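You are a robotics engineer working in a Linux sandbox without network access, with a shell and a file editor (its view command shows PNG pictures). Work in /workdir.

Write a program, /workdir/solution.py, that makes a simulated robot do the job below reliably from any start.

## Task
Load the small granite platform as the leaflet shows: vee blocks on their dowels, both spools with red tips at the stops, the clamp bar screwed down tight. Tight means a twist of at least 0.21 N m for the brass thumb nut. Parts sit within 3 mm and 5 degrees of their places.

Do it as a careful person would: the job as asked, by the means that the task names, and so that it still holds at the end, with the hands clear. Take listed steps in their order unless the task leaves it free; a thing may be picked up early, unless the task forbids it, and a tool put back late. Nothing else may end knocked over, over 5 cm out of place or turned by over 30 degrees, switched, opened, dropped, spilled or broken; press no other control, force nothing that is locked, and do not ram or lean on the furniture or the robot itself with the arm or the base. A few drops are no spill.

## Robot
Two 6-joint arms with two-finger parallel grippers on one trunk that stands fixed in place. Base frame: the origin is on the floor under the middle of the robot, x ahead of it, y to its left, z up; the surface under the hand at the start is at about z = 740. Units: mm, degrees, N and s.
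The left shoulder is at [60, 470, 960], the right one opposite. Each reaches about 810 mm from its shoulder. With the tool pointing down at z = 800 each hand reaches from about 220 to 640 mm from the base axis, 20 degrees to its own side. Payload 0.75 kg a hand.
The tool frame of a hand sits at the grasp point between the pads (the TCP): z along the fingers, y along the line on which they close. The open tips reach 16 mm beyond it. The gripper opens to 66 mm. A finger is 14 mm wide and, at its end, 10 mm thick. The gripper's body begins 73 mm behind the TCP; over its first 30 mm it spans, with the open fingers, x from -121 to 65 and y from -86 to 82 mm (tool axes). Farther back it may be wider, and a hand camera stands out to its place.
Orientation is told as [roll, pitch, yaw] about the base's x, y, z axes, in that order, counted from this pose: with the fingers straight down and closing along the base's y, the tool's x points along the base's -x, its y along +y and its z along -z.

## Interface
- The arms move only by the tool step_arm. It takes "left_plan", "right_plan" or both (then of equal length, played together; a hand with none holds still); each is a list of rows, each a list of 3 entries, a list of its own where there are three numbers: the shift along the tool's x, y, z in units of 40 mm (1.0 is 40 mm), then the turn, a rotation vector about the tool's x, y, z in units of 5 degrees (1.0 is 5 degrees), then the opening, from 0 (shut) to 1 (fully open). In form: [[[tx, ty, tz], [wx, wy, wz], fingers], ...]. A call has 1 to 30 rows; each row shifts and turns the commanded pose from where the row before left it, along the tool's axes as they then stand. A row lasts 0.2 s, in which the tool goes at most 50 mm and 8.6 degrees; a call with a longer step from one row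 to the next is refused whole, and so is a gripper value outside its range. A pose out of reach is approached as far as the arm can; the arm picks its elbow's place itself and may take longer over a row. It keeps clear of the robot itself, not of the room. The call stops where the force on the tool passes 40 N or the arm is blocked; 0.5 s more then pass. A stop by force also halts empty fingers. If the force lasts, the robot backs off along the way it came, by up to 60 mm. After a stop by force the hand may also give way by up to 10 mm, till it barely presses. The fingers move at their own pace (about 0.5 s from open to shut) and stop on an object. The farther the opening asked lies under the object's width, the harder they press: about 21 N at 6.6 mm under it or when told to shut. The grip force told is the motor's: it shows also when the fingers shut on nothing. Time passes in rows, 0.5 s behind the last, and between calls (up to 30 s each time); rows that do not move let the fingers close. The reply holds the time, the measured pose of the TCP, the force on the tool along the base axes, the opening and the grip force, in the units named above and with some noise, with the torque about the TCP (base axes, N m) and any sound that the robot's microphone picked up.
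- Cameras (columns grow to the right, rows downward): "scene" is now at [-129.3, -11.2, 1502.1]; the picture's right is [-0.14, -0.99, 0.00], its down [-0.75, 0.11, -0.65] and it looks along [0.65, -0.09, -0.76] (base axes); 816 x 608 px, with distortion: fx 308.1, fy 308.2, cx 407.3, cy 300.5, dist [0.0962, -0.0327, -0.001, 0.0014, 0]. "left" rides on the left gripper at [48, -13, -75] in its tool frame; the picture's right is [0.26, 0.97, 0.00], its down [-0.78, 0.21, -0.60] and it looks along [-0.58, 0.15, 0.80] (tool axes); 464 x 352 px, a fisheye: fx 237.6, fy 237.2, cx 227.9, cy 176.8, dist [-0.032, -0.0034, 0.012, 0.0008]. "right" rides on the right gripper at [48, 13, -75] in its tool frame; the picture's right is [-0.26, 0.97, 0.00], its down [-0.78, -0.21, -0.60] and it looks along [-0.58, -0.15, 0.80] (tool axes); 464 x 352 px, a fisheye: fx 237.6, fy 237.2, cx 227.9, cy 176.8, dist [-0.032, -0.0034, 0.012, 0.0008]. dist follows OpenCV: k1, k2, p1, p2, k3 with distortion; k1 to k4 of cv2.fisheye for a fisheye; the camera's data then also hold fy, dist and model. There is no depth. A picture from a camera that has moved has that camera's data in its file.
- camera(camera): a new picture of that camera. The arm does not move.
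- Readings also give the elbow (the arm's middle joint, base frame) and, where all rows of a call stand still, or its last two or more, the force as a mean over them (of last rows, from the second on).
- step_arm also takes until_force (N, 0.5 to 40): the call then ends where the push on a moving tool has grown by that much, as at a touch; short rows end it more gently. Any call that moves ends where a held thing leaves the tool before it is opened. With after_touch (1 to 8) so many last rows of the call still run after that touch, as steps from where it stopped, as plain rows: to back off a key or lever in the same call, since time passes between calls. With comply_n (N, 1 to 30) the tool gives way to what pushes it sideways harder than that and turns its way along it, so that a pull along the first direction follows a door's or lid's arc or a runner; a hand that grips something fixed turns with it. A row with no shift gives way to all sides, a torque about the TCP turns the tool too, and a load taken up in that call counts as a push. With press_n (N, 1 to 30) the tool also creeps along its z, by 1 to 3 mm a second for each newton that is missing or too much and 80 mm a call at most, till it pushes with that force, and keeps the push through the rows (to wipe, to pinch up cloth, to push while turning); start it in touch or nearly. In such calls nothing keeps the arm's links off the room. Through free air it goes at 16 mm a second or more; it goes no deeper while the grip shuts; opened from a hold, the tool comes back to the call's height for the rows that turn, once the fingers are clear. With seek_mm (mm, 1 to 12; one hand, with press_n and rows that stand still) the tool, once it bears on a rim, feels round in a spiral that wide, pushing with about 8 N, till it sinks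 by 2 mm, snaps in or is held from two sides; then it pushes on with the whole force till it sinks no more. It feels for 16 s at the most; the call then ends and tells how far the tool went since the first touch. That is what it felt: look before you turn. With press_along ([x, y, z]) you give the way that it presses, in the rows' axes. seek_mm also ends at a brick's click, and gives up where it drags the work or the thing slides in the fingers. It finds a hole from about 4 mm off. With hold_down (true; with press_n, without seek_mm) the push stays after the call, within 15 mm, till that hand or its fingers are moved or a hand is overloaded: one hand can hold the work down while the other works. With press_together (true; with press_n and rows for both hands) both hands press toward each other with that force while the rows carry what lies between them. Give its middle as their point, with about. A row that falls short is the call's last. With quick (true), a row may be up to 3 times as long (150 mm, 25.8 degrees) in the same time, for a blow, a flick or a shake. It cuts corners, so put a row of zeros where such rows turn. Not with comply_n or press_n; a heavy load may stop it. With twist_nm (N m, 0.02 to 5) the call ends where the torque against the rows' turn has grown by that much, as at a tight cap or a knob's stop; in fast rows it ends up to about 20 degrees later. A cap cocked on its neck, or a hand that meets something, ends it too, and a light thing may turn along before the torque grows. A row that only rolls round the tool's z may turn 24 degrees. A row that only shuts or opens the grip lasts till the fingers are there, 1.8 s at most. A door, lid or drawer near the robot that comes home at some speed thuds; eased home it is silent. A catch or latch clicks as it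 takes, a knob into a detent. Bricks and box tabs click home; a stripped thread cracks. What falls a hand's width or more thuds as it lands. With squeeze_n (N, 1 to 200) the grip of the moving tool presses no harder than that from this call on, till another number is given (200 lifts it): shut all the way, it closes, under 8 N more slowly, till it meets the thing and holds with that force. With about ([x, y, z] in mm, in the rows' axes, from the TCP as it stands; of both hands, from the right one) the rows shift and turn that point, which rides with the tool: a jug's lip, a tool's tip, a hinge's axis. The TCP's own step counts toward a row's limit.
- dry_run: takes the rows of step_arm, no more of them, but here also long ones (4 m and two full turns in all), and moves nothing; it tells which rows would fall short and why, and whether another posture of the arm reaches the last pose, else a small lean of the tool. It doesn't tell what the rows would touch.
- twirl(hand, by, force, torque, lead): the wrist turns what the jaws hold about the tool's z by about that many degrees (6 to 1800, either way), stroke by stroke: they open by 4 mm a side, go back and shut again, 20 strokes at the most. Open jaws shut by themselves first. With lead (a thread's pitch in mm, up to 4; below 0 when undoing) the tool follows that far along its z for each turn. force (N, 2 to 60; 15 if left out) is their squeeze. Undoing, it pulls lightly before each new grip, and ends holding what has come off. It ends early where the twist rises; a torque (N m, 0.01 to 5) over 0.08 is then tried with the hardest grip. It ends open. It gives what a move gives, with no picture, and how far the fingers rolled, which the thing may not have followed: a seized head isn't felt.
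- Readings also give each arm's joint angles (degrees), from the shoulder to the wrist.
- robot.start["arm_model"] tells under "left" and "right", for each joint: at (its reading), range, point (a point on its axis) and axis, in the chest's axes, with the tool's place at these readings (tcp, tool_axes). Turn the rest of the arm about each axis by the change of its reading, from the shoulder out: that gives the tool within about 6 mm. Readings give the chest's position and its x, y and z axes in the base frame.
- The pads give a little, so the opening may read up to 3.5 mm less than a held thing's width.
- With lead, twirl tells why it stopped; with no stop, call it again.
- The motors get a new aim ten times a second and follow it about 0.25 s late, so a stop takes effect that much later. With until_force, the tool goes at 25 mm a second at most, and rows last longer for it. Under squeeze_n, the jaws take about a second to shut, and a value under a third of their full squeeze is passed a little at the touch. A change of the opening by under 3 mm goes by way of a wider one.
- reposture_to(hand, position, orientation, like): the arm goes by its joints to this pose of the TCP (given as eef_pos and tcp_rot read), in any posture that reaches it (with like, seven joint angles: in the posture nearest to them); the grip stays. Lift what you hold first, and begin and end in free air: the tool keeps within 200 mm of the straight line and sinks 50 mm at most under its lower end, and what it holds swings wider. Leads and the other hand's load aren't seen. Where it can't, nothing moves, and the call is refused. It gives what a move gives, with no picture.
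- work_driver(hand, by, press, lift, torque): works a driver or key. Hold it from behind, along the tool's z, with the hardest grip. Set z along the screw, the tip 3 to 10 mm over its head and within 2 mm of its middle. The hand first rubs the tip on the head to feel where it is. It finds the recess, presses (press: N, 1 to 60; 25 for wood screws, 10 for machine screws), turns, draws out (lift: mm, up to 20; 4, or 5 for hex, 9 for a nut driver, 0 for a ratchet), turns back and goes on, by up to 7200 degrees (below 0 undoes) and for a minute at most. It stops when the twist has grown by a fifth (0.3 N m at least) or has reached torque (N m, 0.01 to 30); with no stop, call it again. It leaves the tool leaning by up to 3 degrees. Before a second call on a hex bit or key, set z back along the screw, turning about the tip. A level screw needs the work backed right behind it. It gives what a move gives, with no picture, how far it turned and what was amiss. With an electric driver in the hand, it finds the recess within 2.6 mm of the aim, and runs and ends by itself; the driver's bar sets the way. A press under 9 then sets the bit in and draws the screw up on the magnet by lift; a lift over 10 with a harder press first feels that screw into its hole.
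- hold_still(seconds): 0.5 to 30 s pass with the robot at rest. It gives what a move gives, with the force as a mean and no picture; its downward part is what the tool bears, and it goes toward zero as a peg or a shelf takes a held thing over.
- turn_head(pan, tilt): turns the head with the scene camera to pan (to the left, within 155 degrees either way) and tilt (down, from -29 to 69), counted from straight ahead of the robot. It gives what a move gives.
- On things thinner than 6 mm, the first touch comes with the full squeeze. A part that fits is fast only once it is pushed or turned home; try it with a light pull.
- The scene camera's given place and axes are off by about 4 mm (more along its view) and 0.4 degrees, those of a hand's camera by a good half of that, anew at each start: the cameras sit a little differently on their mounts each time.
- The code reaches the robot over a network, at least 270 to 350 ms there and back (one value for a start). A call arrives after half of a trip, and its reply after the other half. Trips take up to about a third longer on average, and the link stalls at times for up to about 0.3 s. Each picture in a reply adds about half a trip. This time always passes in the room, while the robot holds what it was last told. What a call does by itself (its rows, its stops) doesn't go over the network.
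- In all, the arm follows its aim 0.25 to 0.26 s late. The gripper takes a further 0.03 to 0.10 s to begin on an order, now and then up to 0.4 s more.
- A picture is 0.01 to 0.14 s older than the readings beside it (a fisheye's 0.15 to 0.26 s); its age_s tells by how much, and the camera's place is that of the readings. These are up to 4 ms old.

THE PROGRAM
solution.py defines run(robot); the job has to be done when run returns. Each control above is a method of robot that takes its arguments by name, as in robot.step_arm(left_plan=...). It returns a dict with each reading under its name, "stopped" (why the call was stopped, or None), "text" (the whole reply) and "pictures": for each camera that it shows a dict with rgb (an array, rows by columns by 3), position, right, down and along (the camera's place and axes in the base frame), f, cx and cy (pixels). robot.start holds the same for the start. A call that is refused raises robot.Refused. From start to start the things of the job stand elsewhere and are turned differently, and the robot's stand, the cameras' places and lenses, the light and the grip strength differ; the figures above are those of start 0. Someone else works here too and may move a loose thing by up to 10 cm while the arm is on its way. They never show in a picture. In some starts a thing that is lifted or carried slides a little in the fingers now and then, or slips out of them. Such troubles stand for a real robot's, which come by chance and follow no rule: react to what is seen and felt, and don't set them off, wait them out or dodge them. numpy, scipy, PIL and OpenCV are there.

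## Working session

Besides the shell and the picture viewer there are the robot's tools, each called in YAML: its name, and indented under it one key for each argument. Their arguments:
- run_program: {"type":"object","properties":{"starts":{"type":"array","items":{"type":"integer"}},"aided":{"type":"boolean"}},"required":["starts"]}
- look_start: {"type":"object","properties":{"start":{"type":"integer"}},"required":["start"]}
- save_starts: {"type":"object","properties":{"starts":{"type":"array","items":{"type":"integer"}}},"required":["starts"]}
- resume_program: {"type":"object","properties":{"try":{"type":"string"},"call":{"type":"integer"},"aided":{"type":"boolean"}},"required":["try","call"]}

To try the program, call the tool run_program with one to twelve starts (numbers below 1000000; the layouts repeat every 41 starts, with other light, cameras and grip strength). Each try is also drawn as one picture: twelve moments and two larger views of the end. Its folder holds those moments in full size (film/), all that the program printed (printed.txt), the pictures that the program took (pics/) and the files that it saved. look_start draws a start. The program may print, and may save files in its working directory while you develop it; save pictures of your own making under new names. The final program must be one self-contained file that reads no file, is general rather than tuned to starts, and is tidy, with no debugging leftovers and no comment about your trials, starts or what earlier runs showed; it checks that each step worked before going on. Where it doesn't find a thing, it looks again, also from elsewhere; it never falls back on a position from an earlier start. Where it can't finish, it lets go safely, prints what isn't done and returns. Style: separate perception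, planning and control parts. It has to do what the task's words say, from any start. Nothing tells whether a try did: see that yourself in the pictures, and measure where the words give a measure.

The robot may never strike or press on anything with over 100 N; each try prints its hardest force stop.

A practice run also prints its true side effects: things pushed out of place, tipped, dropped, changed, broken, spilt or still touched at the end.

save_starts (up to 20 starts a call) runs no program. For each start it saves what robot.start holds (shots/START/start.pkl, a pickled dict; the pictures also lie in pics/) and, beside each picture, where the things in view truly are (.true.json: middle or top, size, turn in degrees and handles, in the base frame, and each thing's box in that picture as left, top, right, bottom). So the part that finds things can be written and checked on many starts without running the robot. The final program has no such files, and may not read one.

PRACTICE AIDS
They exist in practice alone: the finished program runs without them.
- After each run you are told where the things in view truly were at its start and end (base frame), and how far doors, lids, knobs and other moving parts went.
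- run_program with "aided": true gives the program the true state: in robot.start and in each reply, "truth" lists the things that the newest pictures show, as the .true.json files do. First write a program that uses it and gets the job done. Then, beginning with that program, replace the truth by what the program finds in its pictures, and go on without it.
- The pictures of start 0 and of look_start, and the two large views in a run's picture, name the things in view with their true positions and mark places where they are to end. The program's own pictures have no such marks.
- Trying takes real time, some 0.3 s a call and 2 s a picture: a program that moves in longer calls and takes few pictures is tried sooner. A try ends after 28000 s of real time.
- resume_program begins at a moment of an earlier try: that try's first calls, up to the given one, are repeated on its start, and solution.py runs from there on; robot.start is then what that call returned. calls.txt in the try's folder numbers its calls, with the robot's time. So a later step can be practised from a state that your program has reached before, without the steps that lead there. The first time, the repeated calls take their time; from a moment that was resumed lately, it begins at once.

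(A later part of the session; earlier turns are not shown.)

```bash
cd /workdir && cat src/f_job.py
```

```text
# ======================================================================================
# The job
# ======================================================================================

PLACERS = {VEE: seat_on_pins, SPOOL: seat_spool, BAR: seat_on_pins, NUT: start_nut}
LOOKOUTS = [(20, -200), (20, 200), (0, 0), (-130, 0), (130, -170), (130, 170), (-170, -280), (-170, 280), (60, -380), (60, 420)]
SIDE_VIEWS = [(0, 0), (50, 10), (-50, 10), (0, 25)]
MOST_SETBACKS = 10      # without any headway in between


class Job:
    def __init__(self, robot):
        self.link = Link(robot)
        self.hands = [Hand(self.link, side) for side in SIDES]
        self.room = None
        self.snug, self.tight = set(), set()    # the seats whose nuts are down on the bar, and tight
        self.ready = self.review_due = False
        self.grip, self.shun = [], []           # the grip that is being tried, and those that failed
        self.upset = set()                      # the kinds of which a part may have fallen
        self.setbacks = self.headway = 0

    # ---- looking

    def set_up(self):
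        for hand in self.hands:
            get_ready(hand)
        for pan, tilt in ((None, None), (0, 48), (15, 42), (-15, 42)):
            if pan is not None:
                self.link.call('turn_head', pan=pan, tilt=tilt)
            picture = self.link.picture('scene')
            platform = find_platform(picture)
            if platform is not None:
                break
        else:
            raise Setback('the platform is not in sight')
        self.room = Room(platform, find_leaflet(picture, platform))
        self.survey(picture)
        for hand in self.hands:
            hand.room = self.room
        for hand in self.hands:
            calibrate(self.use(hand))
        self.ready = True

    def survey(self, picture):
        """List the loose things anew from a picture of the scene camera.

        That camera tells heights badly and does not see behind things: there, what a hand has seen still counts.
        """
        room, camera = self.room, picture.pose
        known, room.loose = [part for part in room.loose if part.seen_closely], []
        others = room.bodies(camera)
        for part in [part for kind in KINDS for part in find_parts(picture, camera, room, kind, others)]:
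            same = [old for old in known if old.kind is part.kind and meets(old, camera, unit(part.mark - camera[:3, 3]))]
            known = [old for old in known if old not in same]
            room.loose.append(same[0] if same and (same[0].on_platform or part.on_platform) else part)
        pallet = find_pallet(picture, room.platform, [part for part in room.loose if part.in_pocket])
        room.pallet = room.pallet if pallet is None else pallet
        for part in known:
            if room.lacks(part.kind) and is_hidden(part, camera, others):
                room.loose.append(part)
        note('survey', [(p.kind.name, p.middle.round().tolist(), round(p.pose[2, 2])) for p in room.loose],
             None if room.pallet is None else room.pallet[:2, 3])

    def parts_in(self, sight, kind, near=None):
        """Find the loose parts of a kind in a hand's picture, measure each closely and keep it on the list."""
        room, found = self.room, []
        others = sight.covers + room.bodies(sight.camera, without_loose=kind)
        for seen in find_parts(sight.picture, sight.camera, room, kind, others, near, kind in self.upset):
            part = next((old for old in room.loose if old not in found and old.could_be(seen)), seen)
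            poses = [seen.pose] + seen.lookalikes
            fit = sight.measure_loose(part, [part.pose] + poses if part.seen_closely else poses + [part.pose] * (part is not seen))
            note('  found', kind.name, round(fit.share, 2), fit.count, seen.middle, carry(fit.pose, kind.middle), fit.pose[2])
            if fit.share > 0.5 and fit.count > 25 if Part(kind, fit.pose).awkward else fit.share > 0.33:
                part.pose = shift(0, 0, max(TABLE_Z - Part(kind, fit.pose).bottom, 0)) @ fit.pose
                part.seen_closely = True
                room.loose += [part] * (part is seen)
                found.append(part)
        return found

    def inspect(self, hand, part):
        """Measure a loose part from near by; after each setback, from another side."""
        outward = np.arctan2(*(part.middle - hand.model.shoulder)[1::-1])
        swing, tilt = SIDE_VIEWS[self.setbacks % len(SIDE_VIEWS)]
        self.measure(part, look_at(self.use(hand), part.middle, 190, outward + rad(swing), rad(30 if part.kind is NUT else tilt)))
        if part.kind is NUT and part.on_side:       # only a view along its rim shows on which side the hub is
            swing = (np.arctan2(*part.pose[1::-1, 2]) - outward) % np.pi - np.pi / 2
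            self.measure(part, look_at(hand, part.middle, 150, outward + swing))

    def measure(self, part, sight):
        if sight is None:
            return
        if part.awkward:
            sight.locate_hand()
            fit = sight.measure(part, [3, 3, 4, 5, 5, 4])
            if part.seen_closely and fit.share > part.kind.least_share + 0.3 and part.kind is not NUT:
                part.pose = fit.pose
                return
        if part not in self.parts_in(sight, part.kind, part.mark):
            self.room.loose.remove(part)
            raise Setback(f'the {part.kind.name} is not where it was')

    def search(self, kind):
        """Look round the platform with the hands' cameras for parts that the scene camera does not show."""
        for x, y in LOOKOUTS:
            point = carry(self.room.platform, [x, y, TABLE_Z - PLATE_Z])
            sight = look_at(self.use(self.nearest(point)), point, 260)
            if sight is not None:
                self.parts_in(sight, kind)
            if not self.room.lacks(kind):
                return
        raise Setback(f'a {kind.name} is not to be found')

    def views_of_platform(self):
        middle = self.room.platform[:3, 3] + [0, 0, 20]
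        first = self.nearest(middle)
        for hand in [first] + [other for other in self.hands if other is not first]:
            outward = np.arctan2(*(middle - hand.model.shoulder)[1::-1])
            for swing, tilt in ((0, 15), (50 * SIDES[hand.side], 35)):
                sight = look_at(self.use(hand), middle, 190, outward + rad(swing), rad(tilt))
                if sight is not None and sight.locate_hand():
                    yield sight

    def review(self, seats, sights):
        """Make sure that parts are in their seats; those that are not, and what lies on them, count as loose again."""
        doubts = {seat: [] for seat in seats}
        for sight in sights:
            for seat in list(doubts):
                fit, verdict = sight.check_seat(seat)
                if verdict:
                    del doubts[seat]
                elif verdict is not None:
                    doubts[seat].append(fit)
            if not doubts:
                break
        wrong = [seat for seat, fits in doubts.items() if len(fits) > 1]
        for seat in wrong:
            part, fit = self.room.seated.pop(seat), max(doubts[seat], key=lambda fit: fit.share)
            self.snug.discard(seat)
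            self.tight.discard(seat)
            if fit.share > part.kind.least_share:
                part.pose = fit.pose
                self.room.loose.append(part)
        return not wrong

    # ---- handling

    def nearest(self, point):
        return min(self.hands, key=lambda hand: norm(hand.model.shoulder - point))

    def use(self, hand):
        for other in self.hands:
            if other is not hand:
                other.park()
        return hand

    def take(self, leg):
        hand, kind = self.use(leg.hand), leg.part.kind
        note('leg', kind.name, hand.side, leg.grip // 72, leg.grip % 72 * 5, leg.seat and leg.seat.name, round(leg.total, 1))
        self.grip = [(hand, kind, leg.pose_at(leg.start) @ kind.grips[leg.grip])]
        pick(hand, leg)

    def fetch(self, seat):
        """Pick up a part for a seat, by way of the table if need be; gives the leg that ends there, if one is needed."""
        parts = [part for part in self.room.loose if part.kind is seat.kind]
        parts = [part for part in parts if part.on_platform][:1] or parts
        for reluctance in (0, 3, 6, 12, 12, 12):
            leg = plan_carry(self.room, self.hands, parts, seat, self.shun, reluctance)
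            part = leg.part if leg else parts[0]
            self.inspect(leg.hand if leg else self.nearest(part.middle), part)
            if self.has_caught(part):
                return None
            leg = plan_carry(self.room, self.hands, [part], seat, self.shun, reluctance)
            if leg is None or self.is_balky(part):
                self.clear_away(part)
            else:
                self.take(leg)
                if leg.seat:
                    return leg
                lay_down(leg.hand, leg.pose_at(leg.end))
            parts = [part]
        raise Setback(f'the {seat.kind.name} does not get to its seat')

    def fill(self, seat):
        leg = self.fetch(seat)
        if leg is None:
            return
        part = PLACERS[seat.kind](leg.hand, seat, leg.pose_at(leg.end))
        self.room.loose.remove(part)
        part.pose = shift(0, 0, THREAD_START * (seat.kind is NUT)) @ self.room.platform @ seat.pose
        self.room.seated[seat] = part
        sight = leg.hand.look()
        sight.locate_hand(False)
        if not self.review([seat], itertools.chain([sight], self.views_of_platform())):
            raise Setback(f'the {seat.name} is not in its seat')
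        self.grip = []

    def has_caught(self, part):
        """Whether a loose part sits rightly on its pins as it is; it is then left there."""
        for seat in self.room.empty_seats(part.kind) if part.kind is not SPOOL else ():
            aim, is_nut = self.room.platform @ seat.pose, part.kind is NUT
            off = min((offset(part.pose @ twin, aim) for twin in part.kind.twins), key=lambda off: norm(off[3:]))
            turned = norm(off[3:5]) / 2 if is_nut else norm(off[3:])
            if norm(off[:2]) < 2.5 and -2.5 < off[2] < 2.5 + THREAD_START * is_nut and turned < rad(3):
                self.room.loose.remove(part)
                part.pose, self.room.seated[seat] = shift(0, 0, off[2] * is_nut) @ aim, part
                return True
        return False

    def is_balky(self, part):
        """Whether several grips have failed on a part where it lies."""
        return sum(kind is part.kind and norm(tool[:3, 3] - part.middle) < 30 + kind.radius
                   for _, kind, tool in self.shun) > 2 and not part.in_pocket

    def clear_away(self, part):
        """Bring a part to the open table or, where it cannot be gripped, drag it to where it has more room."""
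        leg = None if self.is_balky(part) or can_tip(self.room, part) else plan_clearing(self.room, self.hands, part, self.shun)
        self.upset.add(part.kind)
        if leg is None:
            hand, tool, move = plan_drag(self.room, self.hands, part)
            note('drag', part.kind.name, hand.side, part.middle, move, tool[:3, 2])
            self.shun = [failed for failed in self.shun if failed[1] is not part.kind]
            drag(self.use(hand), part, tool, move)
        else:
            self.take(leg)
            lay_down(leg.hand, leg.pose_at(leg.end))

    def tighten(self, seat):
        """Run a nut down on the bar or, if it is there, make it tight."""
        nut, self.room.seated[seat] = (self.room.seated.pop(seat),) * 2     # after a setback the other nut has its turn
        hand, sweep = plan_strokes(self.room, self.hands, nut)
        screw_down(self.use(hand), nut, sweep, seat in self.snug)
        (self.tight if seat in self.snug else self.snug).add(seat)

    def recover(self):
        """Free the hands and look at everything anew."""
        self.upset |= {kind for _, kind, _ in self.grip}
        self.shun, self.grip = self.shun + self.grip, []
        for hand in self.hands:
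            come_free(hand)
        for hand in self.hands:
            hand.park()
        self.survey(self.link.picture('scene'))
        self.review_due = bool(self.room.seated)

    def step(self):
        """Do the next thing that is to be done; tells whether the job is complete."""
        room = self.room
        empty = [seat for seat in SEATS if seat not in room.seated]
        nuts = [seat for seat in room.seated if seat.kind is NUT]
        slack = [seat for seat in nuts if seat not in self.snug]
        slack += [seat for seat in nuts if seat not in self.tight and not empty]
        lacking = [kind for kind in KINDS if room.lacks(kind)]
        unsure = [part for part in room.loose if part.on_platform and not part.seen_closely]
        if unsure and self.review_due:
            self.inspect(self.nearest(unsure[0].middle), unsure[0])
            unsure[0].seen_closely = True
        elif self.review_due:
            borne = [seat for spool in room.seated if spool.kind is SPOOL for seat in spool.rests_on]
            if not self.review([seat for seat in room.seated if seat not in borne], self.views_of_platform()):
                raise Setback('a part has left its seat')
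            self.review_due = False
        elif lacking:
            self.search(lacking[0])
        elif slack:
            self.tighten(slack[0])
            self.review_due = len(self.tight) == 2
        elif not empty:
            return True
        else:
            on_top = [seat for seat in room.seated if empty[0] in seat.rests_on]
            strays = [part for part in room.loose if part.on_platform and part.kind is not empty[0].kind]
            if on_top:
                self.unload(on_top[-1])
            elif strays:
                self.inspect(self.nearest(strays[0].middle), strays[0])
                self.clear_away(strays[0])
            else:
                self.fill(empty[0])
                self.review_due = len(empty) > 1 and empty[1].kind is BAR
        return False

    def unload(self, seat):
        """Take a part off again, so as to get at a seat under it."""
        part = self.room.seated.pop(seat)
        self.room.loose.append(part)
        self.inspect(self.nearest(part.middle), part)
        self.clear_away(part)

    def work(self):
        shaken = False
        for _ in range(200):
            try:
                if not self.ready:
                    self.set_up()
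                elif shaken:
                    self.recover()
                shaken = False
                if self.step():
                    return
                headway = len(self.room.seated) + len(self.snug) + len(self.tight)
                if headway > self.headway:
                    self.headway, self.setbacks = headway, 0
            except Setback as setback:
                print(f'setback: {setback}')
                note('SETBACK', setback)
                self.setbacks, shaken = self.setbacks + 1, True
                if self.setbacks > (MOST_SETBACKS if self.ready else 3):
                    return

    def finish(self):
        """Leave the hands empty and clear, and tell what is not done."""
        for hand in self.hands:
            try:
                if hand.room is not None:
                    come_free(hand)
                    hand.park()
            except Setback as setback:
                print(f'setback: {setback}')
        seated = self.room.seated if self.room else {}
        left = [f'the {seat.name} is not in place' for seat in SEATS if seat not in seated]
        left += [f'the {seat.name} is not tight' for seat in seated if seat.kind is NUT and seat not in self.tight]
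        print('not done: ' + '; '.join(left) if left else 'The platform is loaded and both nuts are tight.')


def run(robot):
    job = Job(robot)
    job.work()
    job.finish()
```

```bash
cd /workdir && cat src/a_geometry.py
```

```text
"""Load the granite platform: four vee blocks, two spools, the clamp bar and two thumb nuts.

Units are mm and radians unless a name says otherwise; poses are 4 x 4 matrices.
The file has five parts: models, perception, planning, control and the job itself.
"""
import functools
import heapq
import itertools

import cv2
import numpy as np
from scipy.spatial import ConvexHull
from scipy.spatial.transform import Rotation

inv = np.linalg.inv
norm = np.linalg.norm
rad = np.radians
deg = np.degrees


class Setback(Exception):
    """A step did not work out; the job looks again and plans anew."""


# ======================================================================================
# Models: poses, the shapes of the things, the arm
# ======================================================================================

def frame(rotation=None, position=(0, 0, 0)):
    pose = np.eye(4)
    if rotation is not None:
        pose[:3, :3] = rotation
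    pose[:3, 3] = position
    return pose


def shift(*position):
    return frame(None, np.ravel(position))


def turn(axis, angle):
    """The pose that turns about the x, y or z axis (0, 1, 2)."""
    i, j = (axis + 1) % 3, (axis + 2) % 3
    pose = np.eye(4)
    pose[i, i] = pose[j, j] = np.cos(angle)
    pose[j, i] = np.sin(angle)
    pose[i, j] = -pose[j, i]
    return pose


def twist(vector):
    """The pose with a shift (first three numbers) and a rotation vector (last three)."""
    return frame(Rotation.from_rotvec(vector[3:]).as_matrix(), vector[:3])


def untwist(pose):
    return np.r_[pose[:3, 3], Rotation.from_matrix(pose[:3, :3]).as_rotvec()]


def carry(pose, points):
    return np.asarray(points, float) @ pose[:3, :3].T + pose[:3, 3]


def unit(vectors):
    return vectors / np.maximum(norm(vectors, axis=-1, keepdims=True), 1e-12)


def least_turn(a, b):
    """The smallest rotation that takes direction a to direction b."""
    axis = np.cross(a, b)
    return twist(np.r_[0, 0, 0, unit(axis) * np.arctan2(norm(axis), np.dot(a, b))])


def turned_about(pose, rotation, point):
    return shift(point) @ rotation @ shift(-np.asarray(point)) @ pose


def offset(pose, aim):
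    """How far a pose is shifted and turned from an aim, in the room's axes."""
    return untwist(shift(-aim[:3, 3]) @ pose @ inv(aim) @ shift(aim[:3, 3]))


def between(a, b, count):
    """Poses on the straight way from a (left out) to b."""
    step = untwist(inv(a) @ b)
    return [a @ twist(step * k / count) for k in range(1, count + 1)]


def box(x0, x1, y0, y1, z0, z1):
    return np.array([(x, y, z) for x in (x0, x1) for y in (y0, y1) for z in (z0, z1)], float)


def cylinder(x, y, radius, z0, z1, sides=20):
    angles = np.arange(sides) * 2 * np.pi / sides
    return np.array([(x + radius * np.cos(a), y + radius * np.sin(a), z) for z in (z0, z1) for a in angles])


class Solid:
    """A convex piece of one paint."""

    def __init__(self, corners, paint):
        self.corners, self.paint = np.asarray(corners, float), paint
        hull = ConvexHull(self.corners)
        _, first, face = np.unique(hull.equations.round(5) + 0.0, axis=0, return_index=True, return_inverse=True)
        face = face.ravel()
        self.planes = hull.equations[first]
        self.edges = np.array([(tri[(k + 1) % 3], tri[(k + 2) % 3], face[i], face[near[k]])
                               for i, (tri, near) in enumerate(zip(hull.simplices, hull.neighbors))
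                               for k in range(3) if face[i] < face[near[k]]])
        self.middle = self.corners.mean(0)
        self.radius = norm(self.corners - self.middle, axis=1).max()


class Shape:
    """A rigid thing made of convex pieces."""

    def __init__(self, pieces):
        self.solids = [Solid(corners, paint) for corners, paint in pieces]
        self.corners = np.concatenate([s.corners for s in self.solids])
        self.ends = np.concatenate([s.corners[s.edges[:, :2]] for s in self.solids])
        self.faces = np.concatenate([s.planes[s.edges[:, 2:]] for s in self.solids])
        owner = np.concatenate([[i] * len(s.edges) for i, s in enumerate(self.solids)])
        self.inside = np.array([s.middle for s in self.solids])[owner]
        self.paints = np.array([s.paint for s in self.solids])[owner]


TABLE_Z = 740.0
PLATE_Z = TABLE_Z + 68      # the platform's frame lies in the middle of the plate's top
POCKET_Z = TABLE_Z + 13     # the floor of the pallet's pockets
SLOT = 38.0                 # the vee blocks stand this far from the middle, along x and y
DOWEL_TOP = 14.0
STUD_Y, POST_TOP, STUD_TOP = 88.0, 46.5, 72.0
STOP_X = 52.0
SPOOL_X, SPOOL_AXIS_Z = 1.5, 32.4
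BAR_TOP = 58.2
PITCH, THREAD_START = 1.25, 8.3     # a nut runs down its stud from this height over the bar
STAND = (-600, 186, -700, 700, 0, 840)      # the robot's own table, in the base frame


def platform_pieces():
    """As the cameras see them, with their broken edges."""
    pieces = [(box(-89.8, 89.8, -149.6, 149.6, -62, -12.4), 'granite'),
              (box(-67.6, 67.6, -114.5, 114.5, -12.4, -0.2), 'side'),
              (box(-67.6, 67.6, -114.5, 114.5, -0.2, 0), 'plate')]
    for b in (-1, 1):
        pieces += [(cylinder(0, b * STUD_Y, 8, 0, POST_TOP), 'post'),
                   (cylinder(0, b * STUD_Y, 3.9, POST_TOP, STUD_TOP - 0.2, 12), 'stud'),
                   (box(STOP_X, 63.2, b * SLOT - 6, b * SLOT + 6, 0, 34.6), 'black')]
        for a in (-1, 1):
            pieces.append((cylinder(a * 55.9, b * 102.9, 4.7, 0, 3.1, 10), 'black'))
            pieces += [(cylinder(a * SLOT, b * (SLOT + d), 3.3, 0, 12.4, 8), 'dowel') for d in (-22, 22)]
    return pieces


def vee_shape():
    """Long side along x, origin in the middle of the underside."""
    pieces = [(box(-28.8, 28.8, -8.7, 8.7, 0, 10.3), 'blue')]
    for s in (-1, 1):
        horn = [(0, 5), (16, 5), (16, 30), (12.7, 30), (0, 17)]
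        pieces += [([(s * x, y, z) for x, z in horn for y in (-8.7, 8.7)], 'blue'),
                   (cylinder(s * 22, 0, 3.4, 10.3, 10.32, 12), 'hole')]
    return Shape(pieces)


def spool_shape():
    """Axis along z, red tip up, origin in the middle."""
    steps = [(-49.3, -24.3, 11, 'steel'), (-24.3, -13.7, 9.6, 'steel'), (-13.7, 13.7, 11, 'steel'),
             (13.7, 24, 9.6, 'red'), (24, 41, 11, 'steel'), (41, 49.2, 11, 'red')]
    return Shape([(cylinder(0, 0, r, z0, z1), paint) for z0, z1, r, paint in steps])


def bar_shape():
    """Long side along x, origin under the middle of the pad."""
    return Shape([(box(-99.7, 99.7, -10.8, 10.8, 3, 15), 'orange'), (box(-60, 60, -9, 9, 0, 3), 'pad')]
                 + [(cylinder(s * STUD_Y, 0, 4.6, 15, 15.02, 14), 'hole') for s in (-1, 1)])


def nut_shape():
    """Axis along z, origin under the hub."""
    return Shape([(cylinder(0, 0, 14.8, 4.8, 17, 28), 'brass'), (cylinder(0, 0, 8, 0, 4.8), 'brass')]
                 + [(cylinder(0, 0, 4.3, z, z + 0.02, 14), 'hole') for z in (-0.02, 17)])


def finger_pieces(grow=0.0):
    """The finger on the tool's +y side with the gripper shut."""
    g = grow
    tip = [(x, y, 15.4 + g) for x in (8.4 + g, -1.5 - g) for y in (-g, 1 + g)]
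    tip += [(x, y, -38.6) for x in (19 + g, -20.8 - g) for y in (4.9 - g, 22 + g)]
    outline = [(19.5 + (8.7 + g) * np.cos(a), -50.5 + (8.7 + g) * np.sin(a)) for a in rad(np.arange(-90, 61, 30))]
    outline += [(19 + g, -38.6), (-20.8 - g, -38.6), (-26 - g, -53), (-23 - g, -59.5)]
    root = [(x, y, z) for x, z in outline for y in ((15.4 - z) * 0.09 - g, 24.7 + g)]
    return [np.array(tip), np.array(root), box(-20 - g, 20 + g, 7 - g, 24.7 + g, -76, -59.5)]


def finger_shapes(grow):
    return {s: Shape([(corners * [1, s, 1], 'finger') for corners in finger_pieces(grow)]) for s in (-1, 1)}


PLATFORM = Shape(platform_pieces())
PALLET = Shape([(box(-75, 75, -35, 35, 0, 35), 'pallet')])
LEAFLET = Shape([(box(0, 3, -210, 210, 0, 305), 'paper')])
LEAFLET_LEAN = rad(30)
FINGER_COVER = finger_shapes(1.0)
FULL_OPENING = 66.0
PAD = np.array([3.0, 0.0, 8.0])     # the middle between the pads, in the tool frame
TIP = np.array([3.4, 0.0, 15.4])    # the middle between the fingers' ends
EYE = np.array([48.0, 0.0, -75.0])  # about where the hand's camera is
# Where room is short the fingers may stay shallow, or lean away from a wall: (mm, degrees, cost)
MAKESHIFTS = [(0, 0, 0.0), (3.5, 0, 0.5), (0.6, -9, 1.0), (0.6, 9, 1.0), (1.2, -17, 2.5), (1.2, 17, 2.5)]


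class Kind:
    """A sort of loose part.

    `rests` are the turns in which it lies still, the most useful first; from a turn of `topple` about its x axis it
    still falls back to the first. `twins` are the turns that leave it the same. `bulk` lists boxes and (with a seventh
    entry) cylinders round it. Each of `pinches` is a place between the pads, how far behind the fingertips it is, the
    line on which they close, the width there and a cost.
    """

    def __init__(self, name, shape, paint, rests, topple, twins, bulk, pinches):
        self.name, self.shape, self.paint, self.bulk = name, shape, paint, bulk
        self.twins, self.round = np.array(twins), len(twins) > 2
        self.least_share = {'red': 0.35, 'brass': 0.42}.get(paint, 0.55)
        self.middle = (shape.corners.min(0) + shape.corners.max(0)) / 2
        self.radius = norm(shape.corners - self.middle, axis=1).max()
        self.mark = np.mean([s.middle for s in shape.solids if s.paint == paint], axis=0)
        self.rests = [self.resting(rest) for rest in rests]
        self.toppling = [self.resting(turn(0, rad(topple * share))) for share in (0.5, 1) if topple]
        grips = []
        for place, depth, line, width, cost in pinches:
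            across = unit(np.cross(line, [0, 1.0, 0] if line[2] else [0, 0, -1.0]))
            square = frame(np.c_[across, line, np.cross(across, line)], place)
            grips += [([square @ turn(1, angle) @ shift(0, 0, -back) @ turn(0, rad(lean)) @ shift([0, 0, depth] - TIP)
                        for back, lean, _ in MAKESHIFTS], width, cost) for angle in rad(np.arange(0, 360, 5))]
        makeshifts, self.widths, costs = (np.array(column) for column in zip(*grips))
        self.grips, self.makeshifts = makeshifts[:, 0], makeshifts.swapaxes(0, 1)
        self.usual = costs < 2
        eyes = self.grips[:, :3, :3] @ EYE + self.grips[:, :3, 3]
        away = norm(eyes - np.clip(eyes, shape.corners.min(0), shape.corners.max(0)), axis=1)
        self.grip_costs = costs + (np.maximum(48 - away, 0) / 9) ** 2

    def resting(self, rotation):
        """The part, turned, with its middle over the origin and its lowest point at z = 0."""
        x, y, _ = carry(rotation, self.middle)
        return shift(-x, -y, -carry(rotation, self.shape.corners)[:, 2].min()) @ rotation

    def lies_level(self, pose):
        return max((self.twins[:, :3, :3] @ rest[2, :3] @ pose[2, :3]).max() for rest in self.rests) > 0.99


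def level(angle):
    return np.array([np.cos(angle), np.sin(angle), 0.0])


UP = np.array([0, 0, 1.0])
UPRIGHT, ON_SIDE, UPSIDE_DOWN = np.eye(4), turn(0, np.pi / 2), turn(0, np.pi)
HALF_TURNS = [turn(2, a) for a in (0, np.pi)]
ALL_TURNS = [turn(2, a) for a in rad(np.arange(0, 360, 15))]
VEE = Kind('vee block', vee_shape(), 'blue', [UPRIGHT, ON_SIDE, UPSIDE_DOWN], 24, HALF_TURNS,
           [(-29, 29, -9, 9, 0, 10), (-16, 16, -9, 9, 0, 30)],
           [((0, 0, 24), 5, level(0), 32, 0.0), ((0, 0, 25), 2, level(0), 32, 0.6),
            ((0, 0, 12), 6, level(np.pi / 2), 18, 0.3)]
           + [((s * 11, 0, 19), 4, level(np.pi / 2), 18, 1.0) for s in (-1, 1)]
           + [((0, 0, 23), 4, level(s * np.arctan2(9, 16)), 36.7, 1.6) for s in (-1, 1)]
           + [((0, 0, 5), 1, level(0), 58, 2.5)]
           + [((x, 0, width / 2), 3, s * UP, width, 2.2) for x, width in ((0, 23), (13, 30), (24, 10)) for s in (-1, 1)])
SPOOL = Kind('spool', spool_shape(), 'red', [turn(1, np.pi / 2), UPRIGHT, UPSIDE_DOWN], 0, ALL_TURNS,
             [(-11, 11, -11, 11, -50, 50, True)],
             [((0, 0, z), 6.5, level(0), 22, abs(z) / 20) for z in (-7, 0, 7)])
BAR = Kind('clamp bar', bar_shape(), 'orange', [UPRIGHT, ON_SIDE, UPSIDE_DOWN], 44, HALF_TURNS,
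           [(-100, 100, -11, 11, 0, 15)],
           [((x, 0, 11), 6, level(np.pi / 2), 22, (x / 28) ** 2) for x in range(-50, 51, 10)]
           + [((x, 0, 7.5), 2, s * UP, 15, 2 + x / 20) for x in (0, 20, 40) for s in (-1, 1)])
NUT = Kind('thumb nut', nut_shape(), 'brass', [UPRIGHT, ON_SIDE, UPSIDE_DOWN], 30, ALL_TURNS,
           [(-15, 15, -15, 15, 0, 17, True)],
           [((0, 0, 11), 3, level(0), 30, 0.0)] + [((0, 0, 8.5), 3, s * UP, 17, 2.2) for s in (-1, 1)])
KINDS = (VEE, SPOOL, BAR, NUT)


class Part:
    """A part, where it was last seen, and other poses that would have looked much the same."""

    def __init__(self, kind, pose, lookalikes=()):
        self.kind, self.pose, self.lookalikes = kind, pose, list(lookalikes)
        self.seen_closely = False

    @property
    def middle(self):
        return carry(self.pose, self.kind.middle)

    @property
    def mark(self):
        """The middle of its paint."""
        return carry(self.pose, self.kind.mark)

    @property
    def bottom(self):
        return carry(self.pose, self.kind.shape.corners)[:, 2].min()

    @property
    def in_pocket(self):
        return bool(self.kind is SPOOL and abs(self.pose[2, 2]) > 0.9)

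    @property
    def on_platform(self):
        return self.middle[2] > PLATE_Z - 6 and not self.in_pocket

    @property
    def awkward(self):
        """Whether it lies otherwise than flat on the table or upright in a pocket."""
        return self.on_platform or not self.kind.lies_level(self.pose)

    @property
    def on_side(self):
        return abs(self.pose[2, 2]) < 0.3

    def could_be(self, other):
        return self.kind is other.kind and norm(self.mark - other.mark) < max(25, 0.6 * self.kind.radius)


class Seat:
    """Where a part belongs on the platform; `rise` is how far above it the part is clear of its pins."""

    def __init__(self, name, kind, pose, rise):
        self.name, self.kind, self.pose, self.rise = name, kind, pose, rise

    @property
    def rests_on(self):
        """The seats that cannot be filled while this one is."""
        below = [seat for seat in SEATS if KINDS.index(seat.kind) < KINDS.index(self.kind)]
        return [seat for seat in below if self.kind is not SPOOL or seat.pose[1, 3] == self.pose[1, 3]]


SIDES = {'left': 1, 'right': -1}
SEATS = ([Seat(f'{row} {side} vee block', VEE, shift(x, s * SLOT, 0) @ turn(2, np.pi / 2), DOWEL_TOP)
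          for row, x in (('far', SLOT), ('near', -SLOT)) for side, s in SIDES.items()]
         + [Seat(f'{side} spool', SPOOL, shift(SPOOL_X, s * SLOT, SPOOL_AXIS_Z) @ turn(1, np.pi / 2), 14.0)
            for side, s in SIDES.items()]
         + [Seat('clamp bar', BAR, shift(0, 0, BAR_TOP - 15) @ turn(2, np.pi / 2), STUD_TOP - BAR_TOP + 12)]
         + [Seat(f'{side} thumb nut', NUT, shift(0, s * STUD_Y, BAR_TOP), STUD_TOP - BAR_TOP)
            for side, s in SIDES.items()])


@functools.lru_cache(maxsize=None)
def platform_with(seats):
    """The platform as one shape with the parts in some seats."""
    return Shape(platform_pieces() + [(carry(seat.pose, solid.corners), solid.paint) for seat in seats
                                      for solid in seat.kind.shape.solids if solid.paint != 'hole'])


class Room:
    """What stands where. All poses are in the base frame as the scene camera first had it."""

    def __init__(self, platform, leaflet):
        self.platform, self.leaflet, self.pallet = platform, leaflet, None
        self.loose, self.seated = [], {}

    def parts(self, without=None):
        return [part for part in self.loose + list(self.seated.values()) if part is not without]

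    def empty_seats(self, kind):
        return [seat for seat in SEATS if seat.kind is kind and seat not in self.seated]

    def lacks(self, kind):
        """Whether a part of this kind is not accounted for."""
        return sum(part.kind is kind for part in self.loose) < len(self.empty_seats(kind))

    @property
    def landmark(self):
        """The platform with the vee blocks that are on their dowels."""
        return platform_with(tuple(seat for seat in self.seated if seat.kind is VEE))

    def bodies(self, camera, without=None, without_loose=None, landmark=True):
        """The things' shapes with their poses in a camera's frame, but for one part or the loose ones of a kind."""
        parts = [part for part in self.loose if part.kind is not without_loose]
        parts += [part for part in self.seated.values() if landmark or part.kind is not VEE]
        things = [(part.kind.shape, part.pose) for part in parts if part is not without]
        things += [(PLATFORM, self.platform)] * landmark + [(PALLET, self.pallet)] * (self.pallet is not None)
        return [(shape, inv(camera) @ pose) for shape, pose in things]

    def in_work_area(self, point):
        """Whether a point is on this job's part of the table and in front of the leaflet."""
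        x, y, _ = carry(inv(self.platform), point)
        depth, across, _ = carry(inv(self.leaflet), [point[0], point[1], TABLE_Z])
        return -300 < x < 260 and abs(y) < 600 and (depth < 0 or abs(across) > 230)

    def is_safe(self, point, on_platform):
        """Whether a point is well away from the edges of the plate, or of the table."""
        x, y, _ = carry(inv(self.platform), point)
        return abs(x) < 60 and abs(y) < 108 if on_platform else x > -245 and y > -385

    def floors(self, point, slack):
        """The heights of the level faces on which a part near a point may stand."""
        x, y, _ = np.abs(carry(inv(self.platform), point))
        on_slab, on_plate = max(x - 90, y - 150), max(x - 68, y - 115)
        return ([TABLE_Z] * int(on_slab > -slack) + [PLATE_Z] * int(on_plate < slack)
                + [PLATE_Z - 12] * int(on_slab < slack and on_plate > -slack))


class Kinematics:
    """One arm; the joints are waist, shoulder, elbow, forearm roll, wrist pitch and tool roll."""

    UPPER, CRANK, FORE, HAND = 300.0, 60.0, 300.0, 199.7
    LOW, HIGH = rad([-170, -95, 12, -168, 12, -168]), rad([170, 68.5, 160, 168, 118, 168])

    def __init__(self, side):
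        self.sign = 1 if side == 'right' else -1
        self.shoulder = np.array([60.0, -470.0 * self.sign, 960.0])

    def from_reading(self, angles):
        s = self.sign
        return rad(np.array(angles, float)[[0, 1, 3, 4, 5, 6]]) * [s, 1, 1, s, 1, s]

    def chain(self, q):
        """The tool's pose, and a point and the direction of each joint's axis."""
        waist = shift(self.shoulder) @ turn(2, q[0])
        elbow = waist @ turn(1, q[1]) @ shift(self.CRANK, 0, self.UPPER) @ turn(1, q[2])
        wrist = elbow @ shift(0, 0, self.FORE) @ turn(2, q[3])
        tool = wrist @ turn(1, q[4]) @ turn(2, q[5]) @ shift(0, 0, self.HAND)
        points = np.array([waist[:3, 3]] * 2 + [elbow[:3, 3]] + [wrist[:3, 3]] * 3)
        axes = np.array([waist[:3, 2], waist[:3, 1], waist[:3, 1], elbow[:3, 2], wrist[:3, 1], tool[:3, 2]])
        return tool, points, axes

    def pose(self, q):
        return self.chain(q)[0]

    def jacobian(self, q):
        """The tool's shift and turn, in its own axes, for each joint."""
        tool, points, axes = self.chain(q)
        return np.c_[np.cross(axes, tool[:3, 3] - points) @ tool[:3, :3], axes @ tool[:3, :3]].T

    def load(self, q):
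        """The torque of gravity on each joint in N m."""
        tool, points, axes = self.chain(q)
        elbow, wrist = points[2], points[3]
        masses = [(0.8, (points[1] + 2 * elbow) / 3, 2), (0.32, (2 * elbow + wrist) / 3, 3),
                  (0.41, 0.15 * elbow + 0.85 * wrist, 4), (0.12, wrist + 45 * tool[:3, 2], 5),
                  (0.75, carry(tool, [-25, 0, -100]), 6)]
        torque = np.zeros(6)
        for mass, place, count in masses:
            arm = place - points[:count]
            torque[:count] += 9.81e-3 * mass * (arm[:, 0] * axes[:count, 1] - arm[:, 1] * axes[:count, 0])
        return torque

    def solve(self, poses):
        """Joint angles for one or many tool poses, and the reach that is left over in mm."""
        poses = np.asarray(poses)
        wrist = poses[..., :3, 3] - self.HAND * poses[..., :3, 2] - self.shoulder
        upper, crank = np.hypot(self.UPPER, self.CRANK), np.arctan2(self.CRANK, self.UPPER)
        span = norm(wrist, axis=-1)
        bend = np.arccos(np.clip((span ** 2 - upper ** 2 - self.FORE ** 2) / (2 * upper * self.FORE), -1, 1))
        waist = np.arctan2(wrist[..., 1], wrist[..., 0])
        lift = (np.arctan2(np.hypot(wrist[..., 0], wrist[..., 1]), wrist[..., 2])
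                - np.arctan2(self.FORE * np.sin(bend), upper + self.FORE * np.cos(bend)))
        cw, sw, cf, sf = np.cos(waist), np.sin(waist), np.cos(lift + bend), np.sin(lift + bend)
        forearm = np.stack([np.stack([cw * cf, sw * cf, -sf], -1), np.stack([-sw, cw, 0 * cw], -1),
                            np.stack([cw * sf, sw * sf, cf], -1)], -2)
        m = forearm @ poses[..., :3, :3]
        q = np.stack([waist, lift - crank, bend + crank, np.arctan2(m[..., 1, 2], m[..., 0, 2]),
                      np.arccos(np.clip(m[..., 2, 2], -1, 1)), np.arctan2(m[..., 2, 1], -m[..., 2, 0])], -1)
        return q, upper + self.FORE - span

    def leeway(self, q):
        """How far the joints are from their limits."""
        return np.minimum(q - self.LOW, self.HIGH - q).min(-1)
```

```bash
cd /workdir && sed -n 1,330p src/b_vision.py
```

```text
# ======================================================================================
# Perception
# ======================================================================================

class Picture:
    """A camera's picture with its lens; `pose` is the camera's place as the robot tells it."""

    def __init__(self, data):
        self.rgb = np.asarray(data['rgb'])[..., :3]
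        self.size = np.array(self.rgb.shape[1::-1])
        self.focal = np.array([data['f'], data.get('fy', data['f'])], float)
        self.centre = np.array([data['cx'], data['cy']], float)
        self.fisheye = data.get('model') == 'fisheye'
        self.lens = np.r_[np.asarray(data.get('dist', ()), float), np.zeros(5)][:4 if self.fisheye else 5]
        u, _, v = np.linalg.svd(np.array([data['right'], data['down'], data['along']], float).T)
        self.pose = frame(u @ v, data['position'])
        self.channels = self._channels()

    def _channels(self):
        """Brightness and colour contrasts, after making the bright grey surroundings neutral."""
        rgb = self.rgb.astype(np.float32)
        some = rgb[::4, ::4].reshape(-1, 3)
        light = some.mean(1)
        plain = some[(light > np.percentile(light, 55)) & (some.max(1) < 252) & (np.ptp(some, axis=1) < 0.3 * light)]
        grey = np.median(plain, axis=0) if len(plain) > 50 else np.full(3, 200.0, np.float32)
        r, g, b = np.moveaxis(rgb * (150 / np.maximum(grey, 20)), -1, 0)
        return {'light': (r + g + b) / 3, 'blue': b - r, 'orange': r - b, 'brass': (r + g) / 2 - b, 'red': r - g}

    def mask(self, paint):
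        """The pixels that show a paint."""
        if 'is ' + paint not in self.channels:
            light, warm, red = (cv2.GaussianBlur(self.channels[c], (0, 0), 0.6) for c in ('light', 'orange', 'red'))
            hue = red / np.maximum(warm, 1)
            vivid = warm > 12 + 0.2 * light
            self.channels['is ' + paint] = {'blue': -warm > 11 + 0.19 * light, 'brass': vivid & (hue < 0.42),
                                            'orange': vivid & (hue >= 0.42) & (hue < 0.8),
                                            'red': vivid & (hue >= 0.8)}[paint]
        return self.channels['is ' + paint]

    def pixels(self, points):
        """Where points, given in the camera's frame, are seen."""
        k = self.lens.tolist()
        if self.fisheye:
            off = np.hypot(points[..., 0], points[..., 1]) + 1e-12
            angle = np.arctan2(off, points[..., 2])
            a2 = angle * angle
            flat = points[..., :2] * (angle * (1 + a2 * (k[0] + a2 * (k[1] + a2 * (k[2] + a2 * k[3])))) / off)[..., None]
        else:
            x, y = (np.clip(points[..., i] / np.maximum(points[..., 2], 1e-3), -1.7, 1.7) for i in (0, 1))
            r2 = x * x + y * y
            gain = 1 + r2 * (k[0] + r2 * (k[1] + r2 * k[4]))
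            flat = np.stack([x * gain + 2 * k[2] * x * y + k[3] * (r2 + 2 * x * x),
                             y * gain + k[2] * (r2 + 2 * y * y) + 2 * k[3] * x * y], -1)
        return flat * self.focal.astype(flat.dtype) + self.centre.astype(flat.dtype)

    def rays(self, pixels):
        pixels = np.asarray(pixels, float).reshape(-1, 1, 2)
        matrix = np.array([[self.focal[0], 0, self.centre[0]], [0, self.focal[1], self.centre[1]], [0, 0, 1]])
        undo = cv2.fisheye.undistortPoints if self.fisheye else cv2.undistortPoints
        flat = undo(pixels, matrix, self.lens).reshape(-1, 2)
        return unit(np.c_[flat, np.ones(len(flat))])

    def shows(self, pixels, border=4):
        inside = ((pixels > border) & (pixels < self.size - 1 - border)).all(-1)
        return inside & (norm(pixels - self.centre, axis=-1) < self.size[0] / 2 - border) if self.fisheye else inside

    def sample(self, image, pixels):
        flat = np.resize(pixels.astype(np.float32), (pixels.size // 512 + 1, 256, 2))
        values = cv2.remap(image, flat, None, cv2.INTER_LINEAR, borderMode=cv2.BORDER_REPLICATE)
        return values.ravel()[:pixels.size // 2].reshape(pixels.shape[:-1])


def cast(bodies, rays):
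    """Distance and paint of the first thing on each ray; bodies are (shape, pose in the camera's frame)."""
    depth, paint = np.full(len(rays), np.inf), np.full(len(rays), 'none', dtype='U8')
    for shape, pose in bodies:
        eye, ways = -pose[:3, 3] @ pose[:3, :3], rays @ pose[:3, :3]
        for solid in shape.solids:
            to = solid.middle - eye
            near = np.nonzero(to @ to - (ways @ to) ** 2 <= solid.radius ** 2)[0]
            if not len(near):
                continue
            slope = ways[near] @ solid.planes[:, :3].T
            reach = -(solid.planes[:, :3] @ eye + solid.planes[:, 3]) / np.where(np.abs(slope) < 1e-12, 1e-12, slope)
            enter = np.where(slope < 0, reach, -np.inf).max(1)
            hit = (enter <= np.where(slope >= 0, reach, np.inf).min(1)) & (enter > 0) & (enter < depth[near])
            depth[near[hit]], paint[near[hit]] = enter[hit], solid.paint
    return depth, paint


def edge_rule(inner, outer):
    """The channel in which an outline shows, the sign of its step (0: either) and the least step."""
    colours = ('blue', 'orange', 'brass', 'red')
    if (inner, outer) == ('brass', 'orange'):
        return 'red', -1, 7
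    if inner in colours:
        return inner, 1, 7
    if inner == 'hole':
        return ('blue', -1, 6) if outer == 'blue' else ('light', -1, 8)
    if inner == 'steel' and outer in colours:
        return outer, -1, 7
    if inner == 'steel' and outer in ('plate', 'none'):
        return 'orange', 1, 2.5
    if outer == 'finger':
        return ('light', 1, 12) if inner == 'steel' else None
    if inner == 'plate' and outer in ('granite', 'side'):
        return 'light', 1, 12
    if outer in ('plate', 'none'):
        if inner in ('black', 'granite', 'pallet', 'finger'):
            return 'light', -1, 14
        if inner in ('post', 'stud', 'dowel'):
            return 'light', 0, 10
    if inner in ('post', 'stud', 'steel') and outer in ('granite', 'side', 'pallet', 'black'):
        return 'light', 1, 12
    return None


def outline(picture, shape, pose, others, spacing):
    """Points on a shape's visible outlines: in its frame, in the picture, their normals, the paints on both sides."""
    eye = -pose[:3, 3] @ pose[:3, :3]
    front = shape.faces[..., :3] @ eye + shape.faces[..., 3] > 0
    edges = np.nonzero(front[:, 0] != front[:, 1])[0]
    ends = picture.pixels(carry(pose, shape.ends[edges]))
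    counts = np.clip(norm(ends[:, 0] - ends[:, 1], axis=1) / spacing + 0.8, 0, 70).astype(int)
    share = (np.arange(counts.sum()) - np.repeat(np.cumsum(counts) - counts, counts) + 0.5) / np.repeat(counts, counts)
    edges = np.repeat(edges, counts)
    along = shape.ends[edges, 1] - shape.ends[edges, 0]
    points = shape.ends[edges, 0] + along * share[:, None]
    seen, along = carry(pose, points), along @ pose[:3, :3].T
    rays, pixels = unit(seen), picture.pixels(seen)
    out = unit(np.cross(seen, along))
    out *= -np.sign((out * carry(pose, shape.inside[edges])).sum(1))[:, None]
    normals = unit(picture.pixels(seen + along * 1e-3) - pixels)[:, ::-1] * [1, -1]
    normals *= np.sign(((picture.pixels(rays + out * 1e-3) - pixels) * normals).sum(1))[:, None]
    probes = unit(np.concatenate([rays + out * k / picture.focal[0] for k in (0.05, 2.0, -1.2)]))
    depth, paint = (a.reshape(3, -1) for a in cast([(shape, pose)] + list(others), probes))
    inner = shape.paints[edges]
    good = (picture.shows(pixels) & (rays[:, 2] > 0.3) & (depth[0] > norm(seen, axis=1) - 0.7)
            & (paint[0] == paint[1]) & (paint[2] == inner) & (paint[0] != inner))
    good &= np.array([edge_rule(a, b) is not None for a, b in zip(inner, paint[0])], bool)
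    return points[good], pixels[good], normals[good], inner[good], paint[0][good]


BLEED = 0.7     # pixels by which blur lets a white face reach into a black one


def find_edges(picture, pixels, normals, inner, outer, reach):
    """How far along each normal the picture shows the expected edge (nan where it does not)."""
    offsets = np.full(len(pixels), np.nan)
    steps = np.arange(-reach - 1.5, reach + 1.6, 0.5)
    places = steps[2:-2]
    for pair in set(zip(inner, outer)):
        channel, sign, least = edge_rule(*pair)
        these = (inner == pair[0]) & (outer == pair[1])
        normal = normals[these][:, None, None]
        grid = (pixels[these][:, None, None] + normal * steps[:, None, None]
                + normal[..., ::-1] * [1, -1] * np.array([[-1.0], [0], [1]]))
        profile = picture.sample(picture.channels[channel], grid).mean(2)
        drop = profile[:, :-4] - profile[:, 4:]
        drop = drop * sign if sign else np.abs(drop)
        before, peak, after = drop[:, :-2], drop[:, 1:-1], drop[:, 2:]
        merit = np.where((peak >= before) & (peak >= after) & (peak > least),
                         np.sqrt(np.abs(peak)) * (1 - 0.5 * (places[1:-1] / reach) ** 2), 0)
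        at = np.arange(len(merit)), merit.argmax(1)
        fine = 0.25 * (before[at] - after[at]) / np.minimum(before[at] - 2 * peak[at] + after[at], -1e-6)
        offsets[these] = np.where(merit[at] > 0, places[1:-1][at[1]] + fine, np.nan)
    inside, outside = (picture.sample(picture.channels['light'], pixels + normals * (np.nan_to_num(offsets) + k)[:, None])
                       for k in (-2, 2))
    return offsets + BLEED * (outside - inside) / (outside + inside + 1)


class Fit:
    """A shape's pose in the camera's frame, fitted to the picture's edges.

    The pose may shift and turn in the frame `pivot`, by about `spread` (three mm, three degrees).
    Of the `expected` points of the outline, `count` were found where the fit has them; `share` is that as a part of
    all. `doubt` is the spread that is left.
    """

    EDGE_NOISE = 0.6

    def __init__(self, picture, shape, pose, others, pivot, spread, reaches=(8, 5, 3, 2), spacing=3.0):
        spread = np.r_[spread[:3], rad(spread[3:])]
        rest, change = inv(pivot) @ pose, np.zeros(6)
        self.pose, self.share, self.count, self.expected, self.doubt = pose, 0.0, 0, 0, spread
        self.weight = np.zeros((6, 6))
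        for reach in reaches:
            points, pixels, normals, inner, outer = outline(picture, shape, self.pose, others, spacing)
            offsets = find_edges(picture, pixels, normals, inner, outer, reach)
            found, self.expected = np.isfinite(offsets), len(offsets)
            if found.sum() < 6:
                self.share = 0.0
                return
            points, normals = carry(rest, points[found]), normals[found]
            aims = pixels[found] + normals * offsets[found, None]
            for scale in reach * np.array([0.6, 0.4, 0.3, 0.25, 0.25]):
                turned = points @ twist(change)[:3, :3].T
                seen = carry(pivot, turned + change[:3])
                now = picture.pixels(seen)
                misses = ((now - aims) * normals).sum(1)
                slope = np.stack([((picture.pixels(seen + pivot[:3, i] * 0.01) - now) * normals).sum(1) * 100
                                  for i in range(3)], 1)
                slope = np.c_[slope, np.cross(turned, slope)]
                trust = 1 / (1 + (misses / scale) ** 2) ** 1.5 / max(self.EDGE_NOISE, scale) ** 2
                self.weight = slope.T @ (slope * trust[:, None])
                total = self.weight + np.diag(spread ** -2.0)
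                change = change - np.linalg.solve(total, slope.T @ (trust * misses) + change / spread ** 2)
            self.pose = pivot @ twist(change) @ rest
            self.count = int((np.abs(misses) < 0.9).sum())
            self.share, self.doubt = self.count / len(found), np.sqrt(np.diag(inv(total)))
        self.change = change


def finger_bodies(mount, opening, shapes=FINGER_COVER):
    """The fingers as their own camera sees them; `mount` is the tool's pose in the camera's frame."""
    return [(shapes[s], mount @ shift(0, s * opening / 2, 0)) for s in (-1, 1)]


def rim(half_x, half_y, z, count=14):
    """Points round a rectangle: near side, far side, right side, left side."""
    t = np.linspace(-1, 1, count)
    one = np.ones(count)
    return np.concatenate([np.c_[x * half_x, y * half_y, z * one] for x, y in ((-one, t), (one, t), (t, -one), (t, one))])


def grid_of(xs, ys, z):
    return np.stack(np.meshgrid(xs, ys, [z]), -1).reshape(-1, 3)


def search_pattern(picture, bright, dark, cap, places, yaws):
    """The upright pose at which a thing's `bright` points most outshine its `dark` ones, pair by pair."""
    light = cv2.GaussianBlur(picture.channels['light'], (0, 0), 0.8) / 150
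    view = inv(picture.pose)

    def best_of(places, yaws):
        seen = carry(view, places).astype(np.float32)[:, None, None]
        arms = [(carry(turn(2, yaw), [bright, dark]) @ view[:3, :3].T).astype(np.float32) for yaw in yaws]
        values = np.array([picture.sample(light, picture.pixels(seen + arm)) for arm in arms])
        scores = np.clip((values[:, :, 0] - values[:, :, 1]) / cap, -1, 1).mean(-1)
        best = np.unravel_index(np.argsort(-scores, axis=None)[:5], scores.shape)
        return [(scores[i, j], places[j], yaws[i]) for i, j in zip(*best)]

    near = np.arange(-8, 8.1, 2)
    score, place, yaw = max((best_of(place + grid_of(near, near, 0), yaw + (yaws[1] - yaws[0]) * np.arange(-3, 4) / 4)[0]
                             for _, place, yaw in best_of(places, yaws)), key=lambda found: found[0])
    return score, shift(place) @ turn(2, yaw)


def find_platform(picture):
    """The platform's pose in the scene picture: a bright plate on a dark slab. None if it is not there."""
    bright = np.r_[rim(60, 106, 0, 7), rim(104, 150, -62, 7)[:7]]
    dark = np.r_[rim(79, 130, -12, 7), rim(90, 140, -45, 7)[:7]]
    places = grid_of(np.arange(380, 760, 8.0), np.arange(-300, 320, 8.0), PLATE_Z)
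    score, pose = search_pattern(picture, bright, dark, 0.6, places, rad(np.arange(-24, 25, 6)))
    seen = inv(picture.pose) @ pose
    fit = Fit(picture, PLATFORM, seen, [], seen, [6, 6, 0.01, 0.01, 0.01, 3], (3, 2, 2))
    return picture.pose @ fit.pose if score > 0.4 and fit.share > 0.3 else None


def find_leaflet(picture, platform):
    """The pose of the leaflet behind the platform; as near as it could stand where it does not show."""
    lean = turn(1, LEAFLET_LEAN)
    face = lean @ shift(0, 0, 152) @ turn(1, np.pi / 2)
    x, y, _ = platform[:3, 3]
    places = grid_of(x + np.arange(90, 260, 6.0), y + np.arange(-240, 240, 6.0), TABLE_Z)
    score, pose = search_pattern(picture, carry(face, rim(148, 206, 0, 9)), carry(face, rim(160, 218, 0, 9)), 0.2,
                                 places, rad(np.arange(-21, 22, 3)))
    return (pose if score > 0.35 else shift(x + 100, y, TABLE_Z)) @ lean


def find_pallet(picture, platform, spools):
    """The pose of the dark pallet in the scene picture, or None; two `spools` in its pockets tell it best."""
    if len(spools) == 2 and 60 < norm(spools[0].middle - spools[1].middle) < 80:
        a, b = (spool.middle for spool in spools)
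        pose = shift(*(a + b)[:2] / 2, TABLE_Z) @ turn(2, np.arctan2(*(a - b)[1::-1]))
        fallback = pose
    else:
        places = grid_of(np.arange(200, platform[0, 3] + 60, 11.0), np.arange(-400, 500, 11.0), TABLE_Z)
        places = places[(np.abs(places - platform[:3, 3])[:, :2] > [120, 180]).any(1)]
        _, pose = search_pattern(picture, rim(90, 62, 17, 7), rim(66, 24, 30, 7), 0.5, places, rad(np.arange(0, 180, 15)))
        fallback = None
    seen = inv(picture.pose) @ pose
    fit = Fit(picture, PALLET, seen, [(PLATFORM, inv(picture.pose) @ platform)], seen,
              [8, 8, 0.01, 0.01, 0.01, 8], (5, 3, 2), 2.0)
    return picture.pose @ fit.pose if fit.share > 0.6 else fallback


def register_platform(picture, shape, guess, mount, others):
    """Fit the platform in a hand's picture whose camera pose may be several degrees off."""
    coarse = np.stack(np.meshgrid(*(np.arange(0, n, 2.0) for n in picture.size)), -1)
    hidden = np.isfinite(cast(others, picture.rays(coarse))[0]).reshape(coarse.shape[:2]) | ~picture.shows(coarse)
    hidden = cv2.resize(hidden.astype(np.uint8), tuple(picture.size), interpolation=cv2.INTER_NEAREST)
    tone = np.where(cv2.dilate(hidden, np.ones((9, 9))) > 0, 0, np.clip((picture.channels['light'] - 90) / 30, -1, 1))
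    tone = cv2.GaussianBlur(tone.astype(np.float32), (0, 0), 2)
    points = carry(inv(mount) @ guess, np.r_[rim(62, 109, 0), rim(79, 128, -12), rim(100, 162, -12)])
    signs = np.repeat([1.0, -1.0, 0.5], len(points) // 3)
    spread = np.r_[7, 7, 7, rad([3.5] * 3)]
    tries = np.random.default_rng(0).normal(size=(6000, 6))
    moved = np.einsum('nij,kj->nki', Rotation.from_rotvec(tries[:, 3:] * spread[3:]).as_matrix(), points)
    pixels = picture.pixels(carry(mount, moved + (tries * spread)[:, None, :3]))
    score = (picture.sample(tone, pixels) * picture.shows(pixels) * signs).mean(1) - 0.002 * (tries ** 2).sum(1)
    fits = []
    for k in np.argsort(-score)[:6]:
        start = mount @ twist(tries[k] * spread) @ inv(mount) @ guess
        fits.append(Fit(picture, shape, start, others, mount, [10, 10, 10, 4, 4, 4], (10, 7, 5, 3, 2), 4.0))
        if fits[-1].share > 0.75:
            break
    return max(fits, key=lambda fit: fit.share)


def find_mount(picture, tool, opening):
    """The tool's pose in its camera's frame, set right by where the picture shows the fingertips."""
    told = inv(picture.pose) @ tool
    fingers = Shape([(corners * [1, s, 1] + [0, s * opening / 2, 0], 'finger')
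                     for s in (-1, 1) for corners in finger_pieces()])
    fit = Fit(picture, fingers, told, [], frame(told[:3, :3]), [2.5] * 3 + [0.3] * 3, (20, 14, 8, 5, 3, 2), 4.0)
    return shift(carry(fit.pose, PAD) - carry(told, PAD)) @ told if fit.share > 0.4 else None


class Patch:
    """The picture round one spot, straightened, with the pixels of one paint at +1, hidden ones at 0, others at -1."""

    def __init__(self, picture, camera, spot, kind, others):
        self.kind, self.eye = kind, camera[:3, 3]
        self.half, distance = 56, norm(spot - self.eye)
        self.focal = distance * self.half / (1.9 * kind.radius + 14)
        ahead = unit(carry(inv(camera), spot))
        straight = least_turn([0, 0, 1.0], ahead)
```

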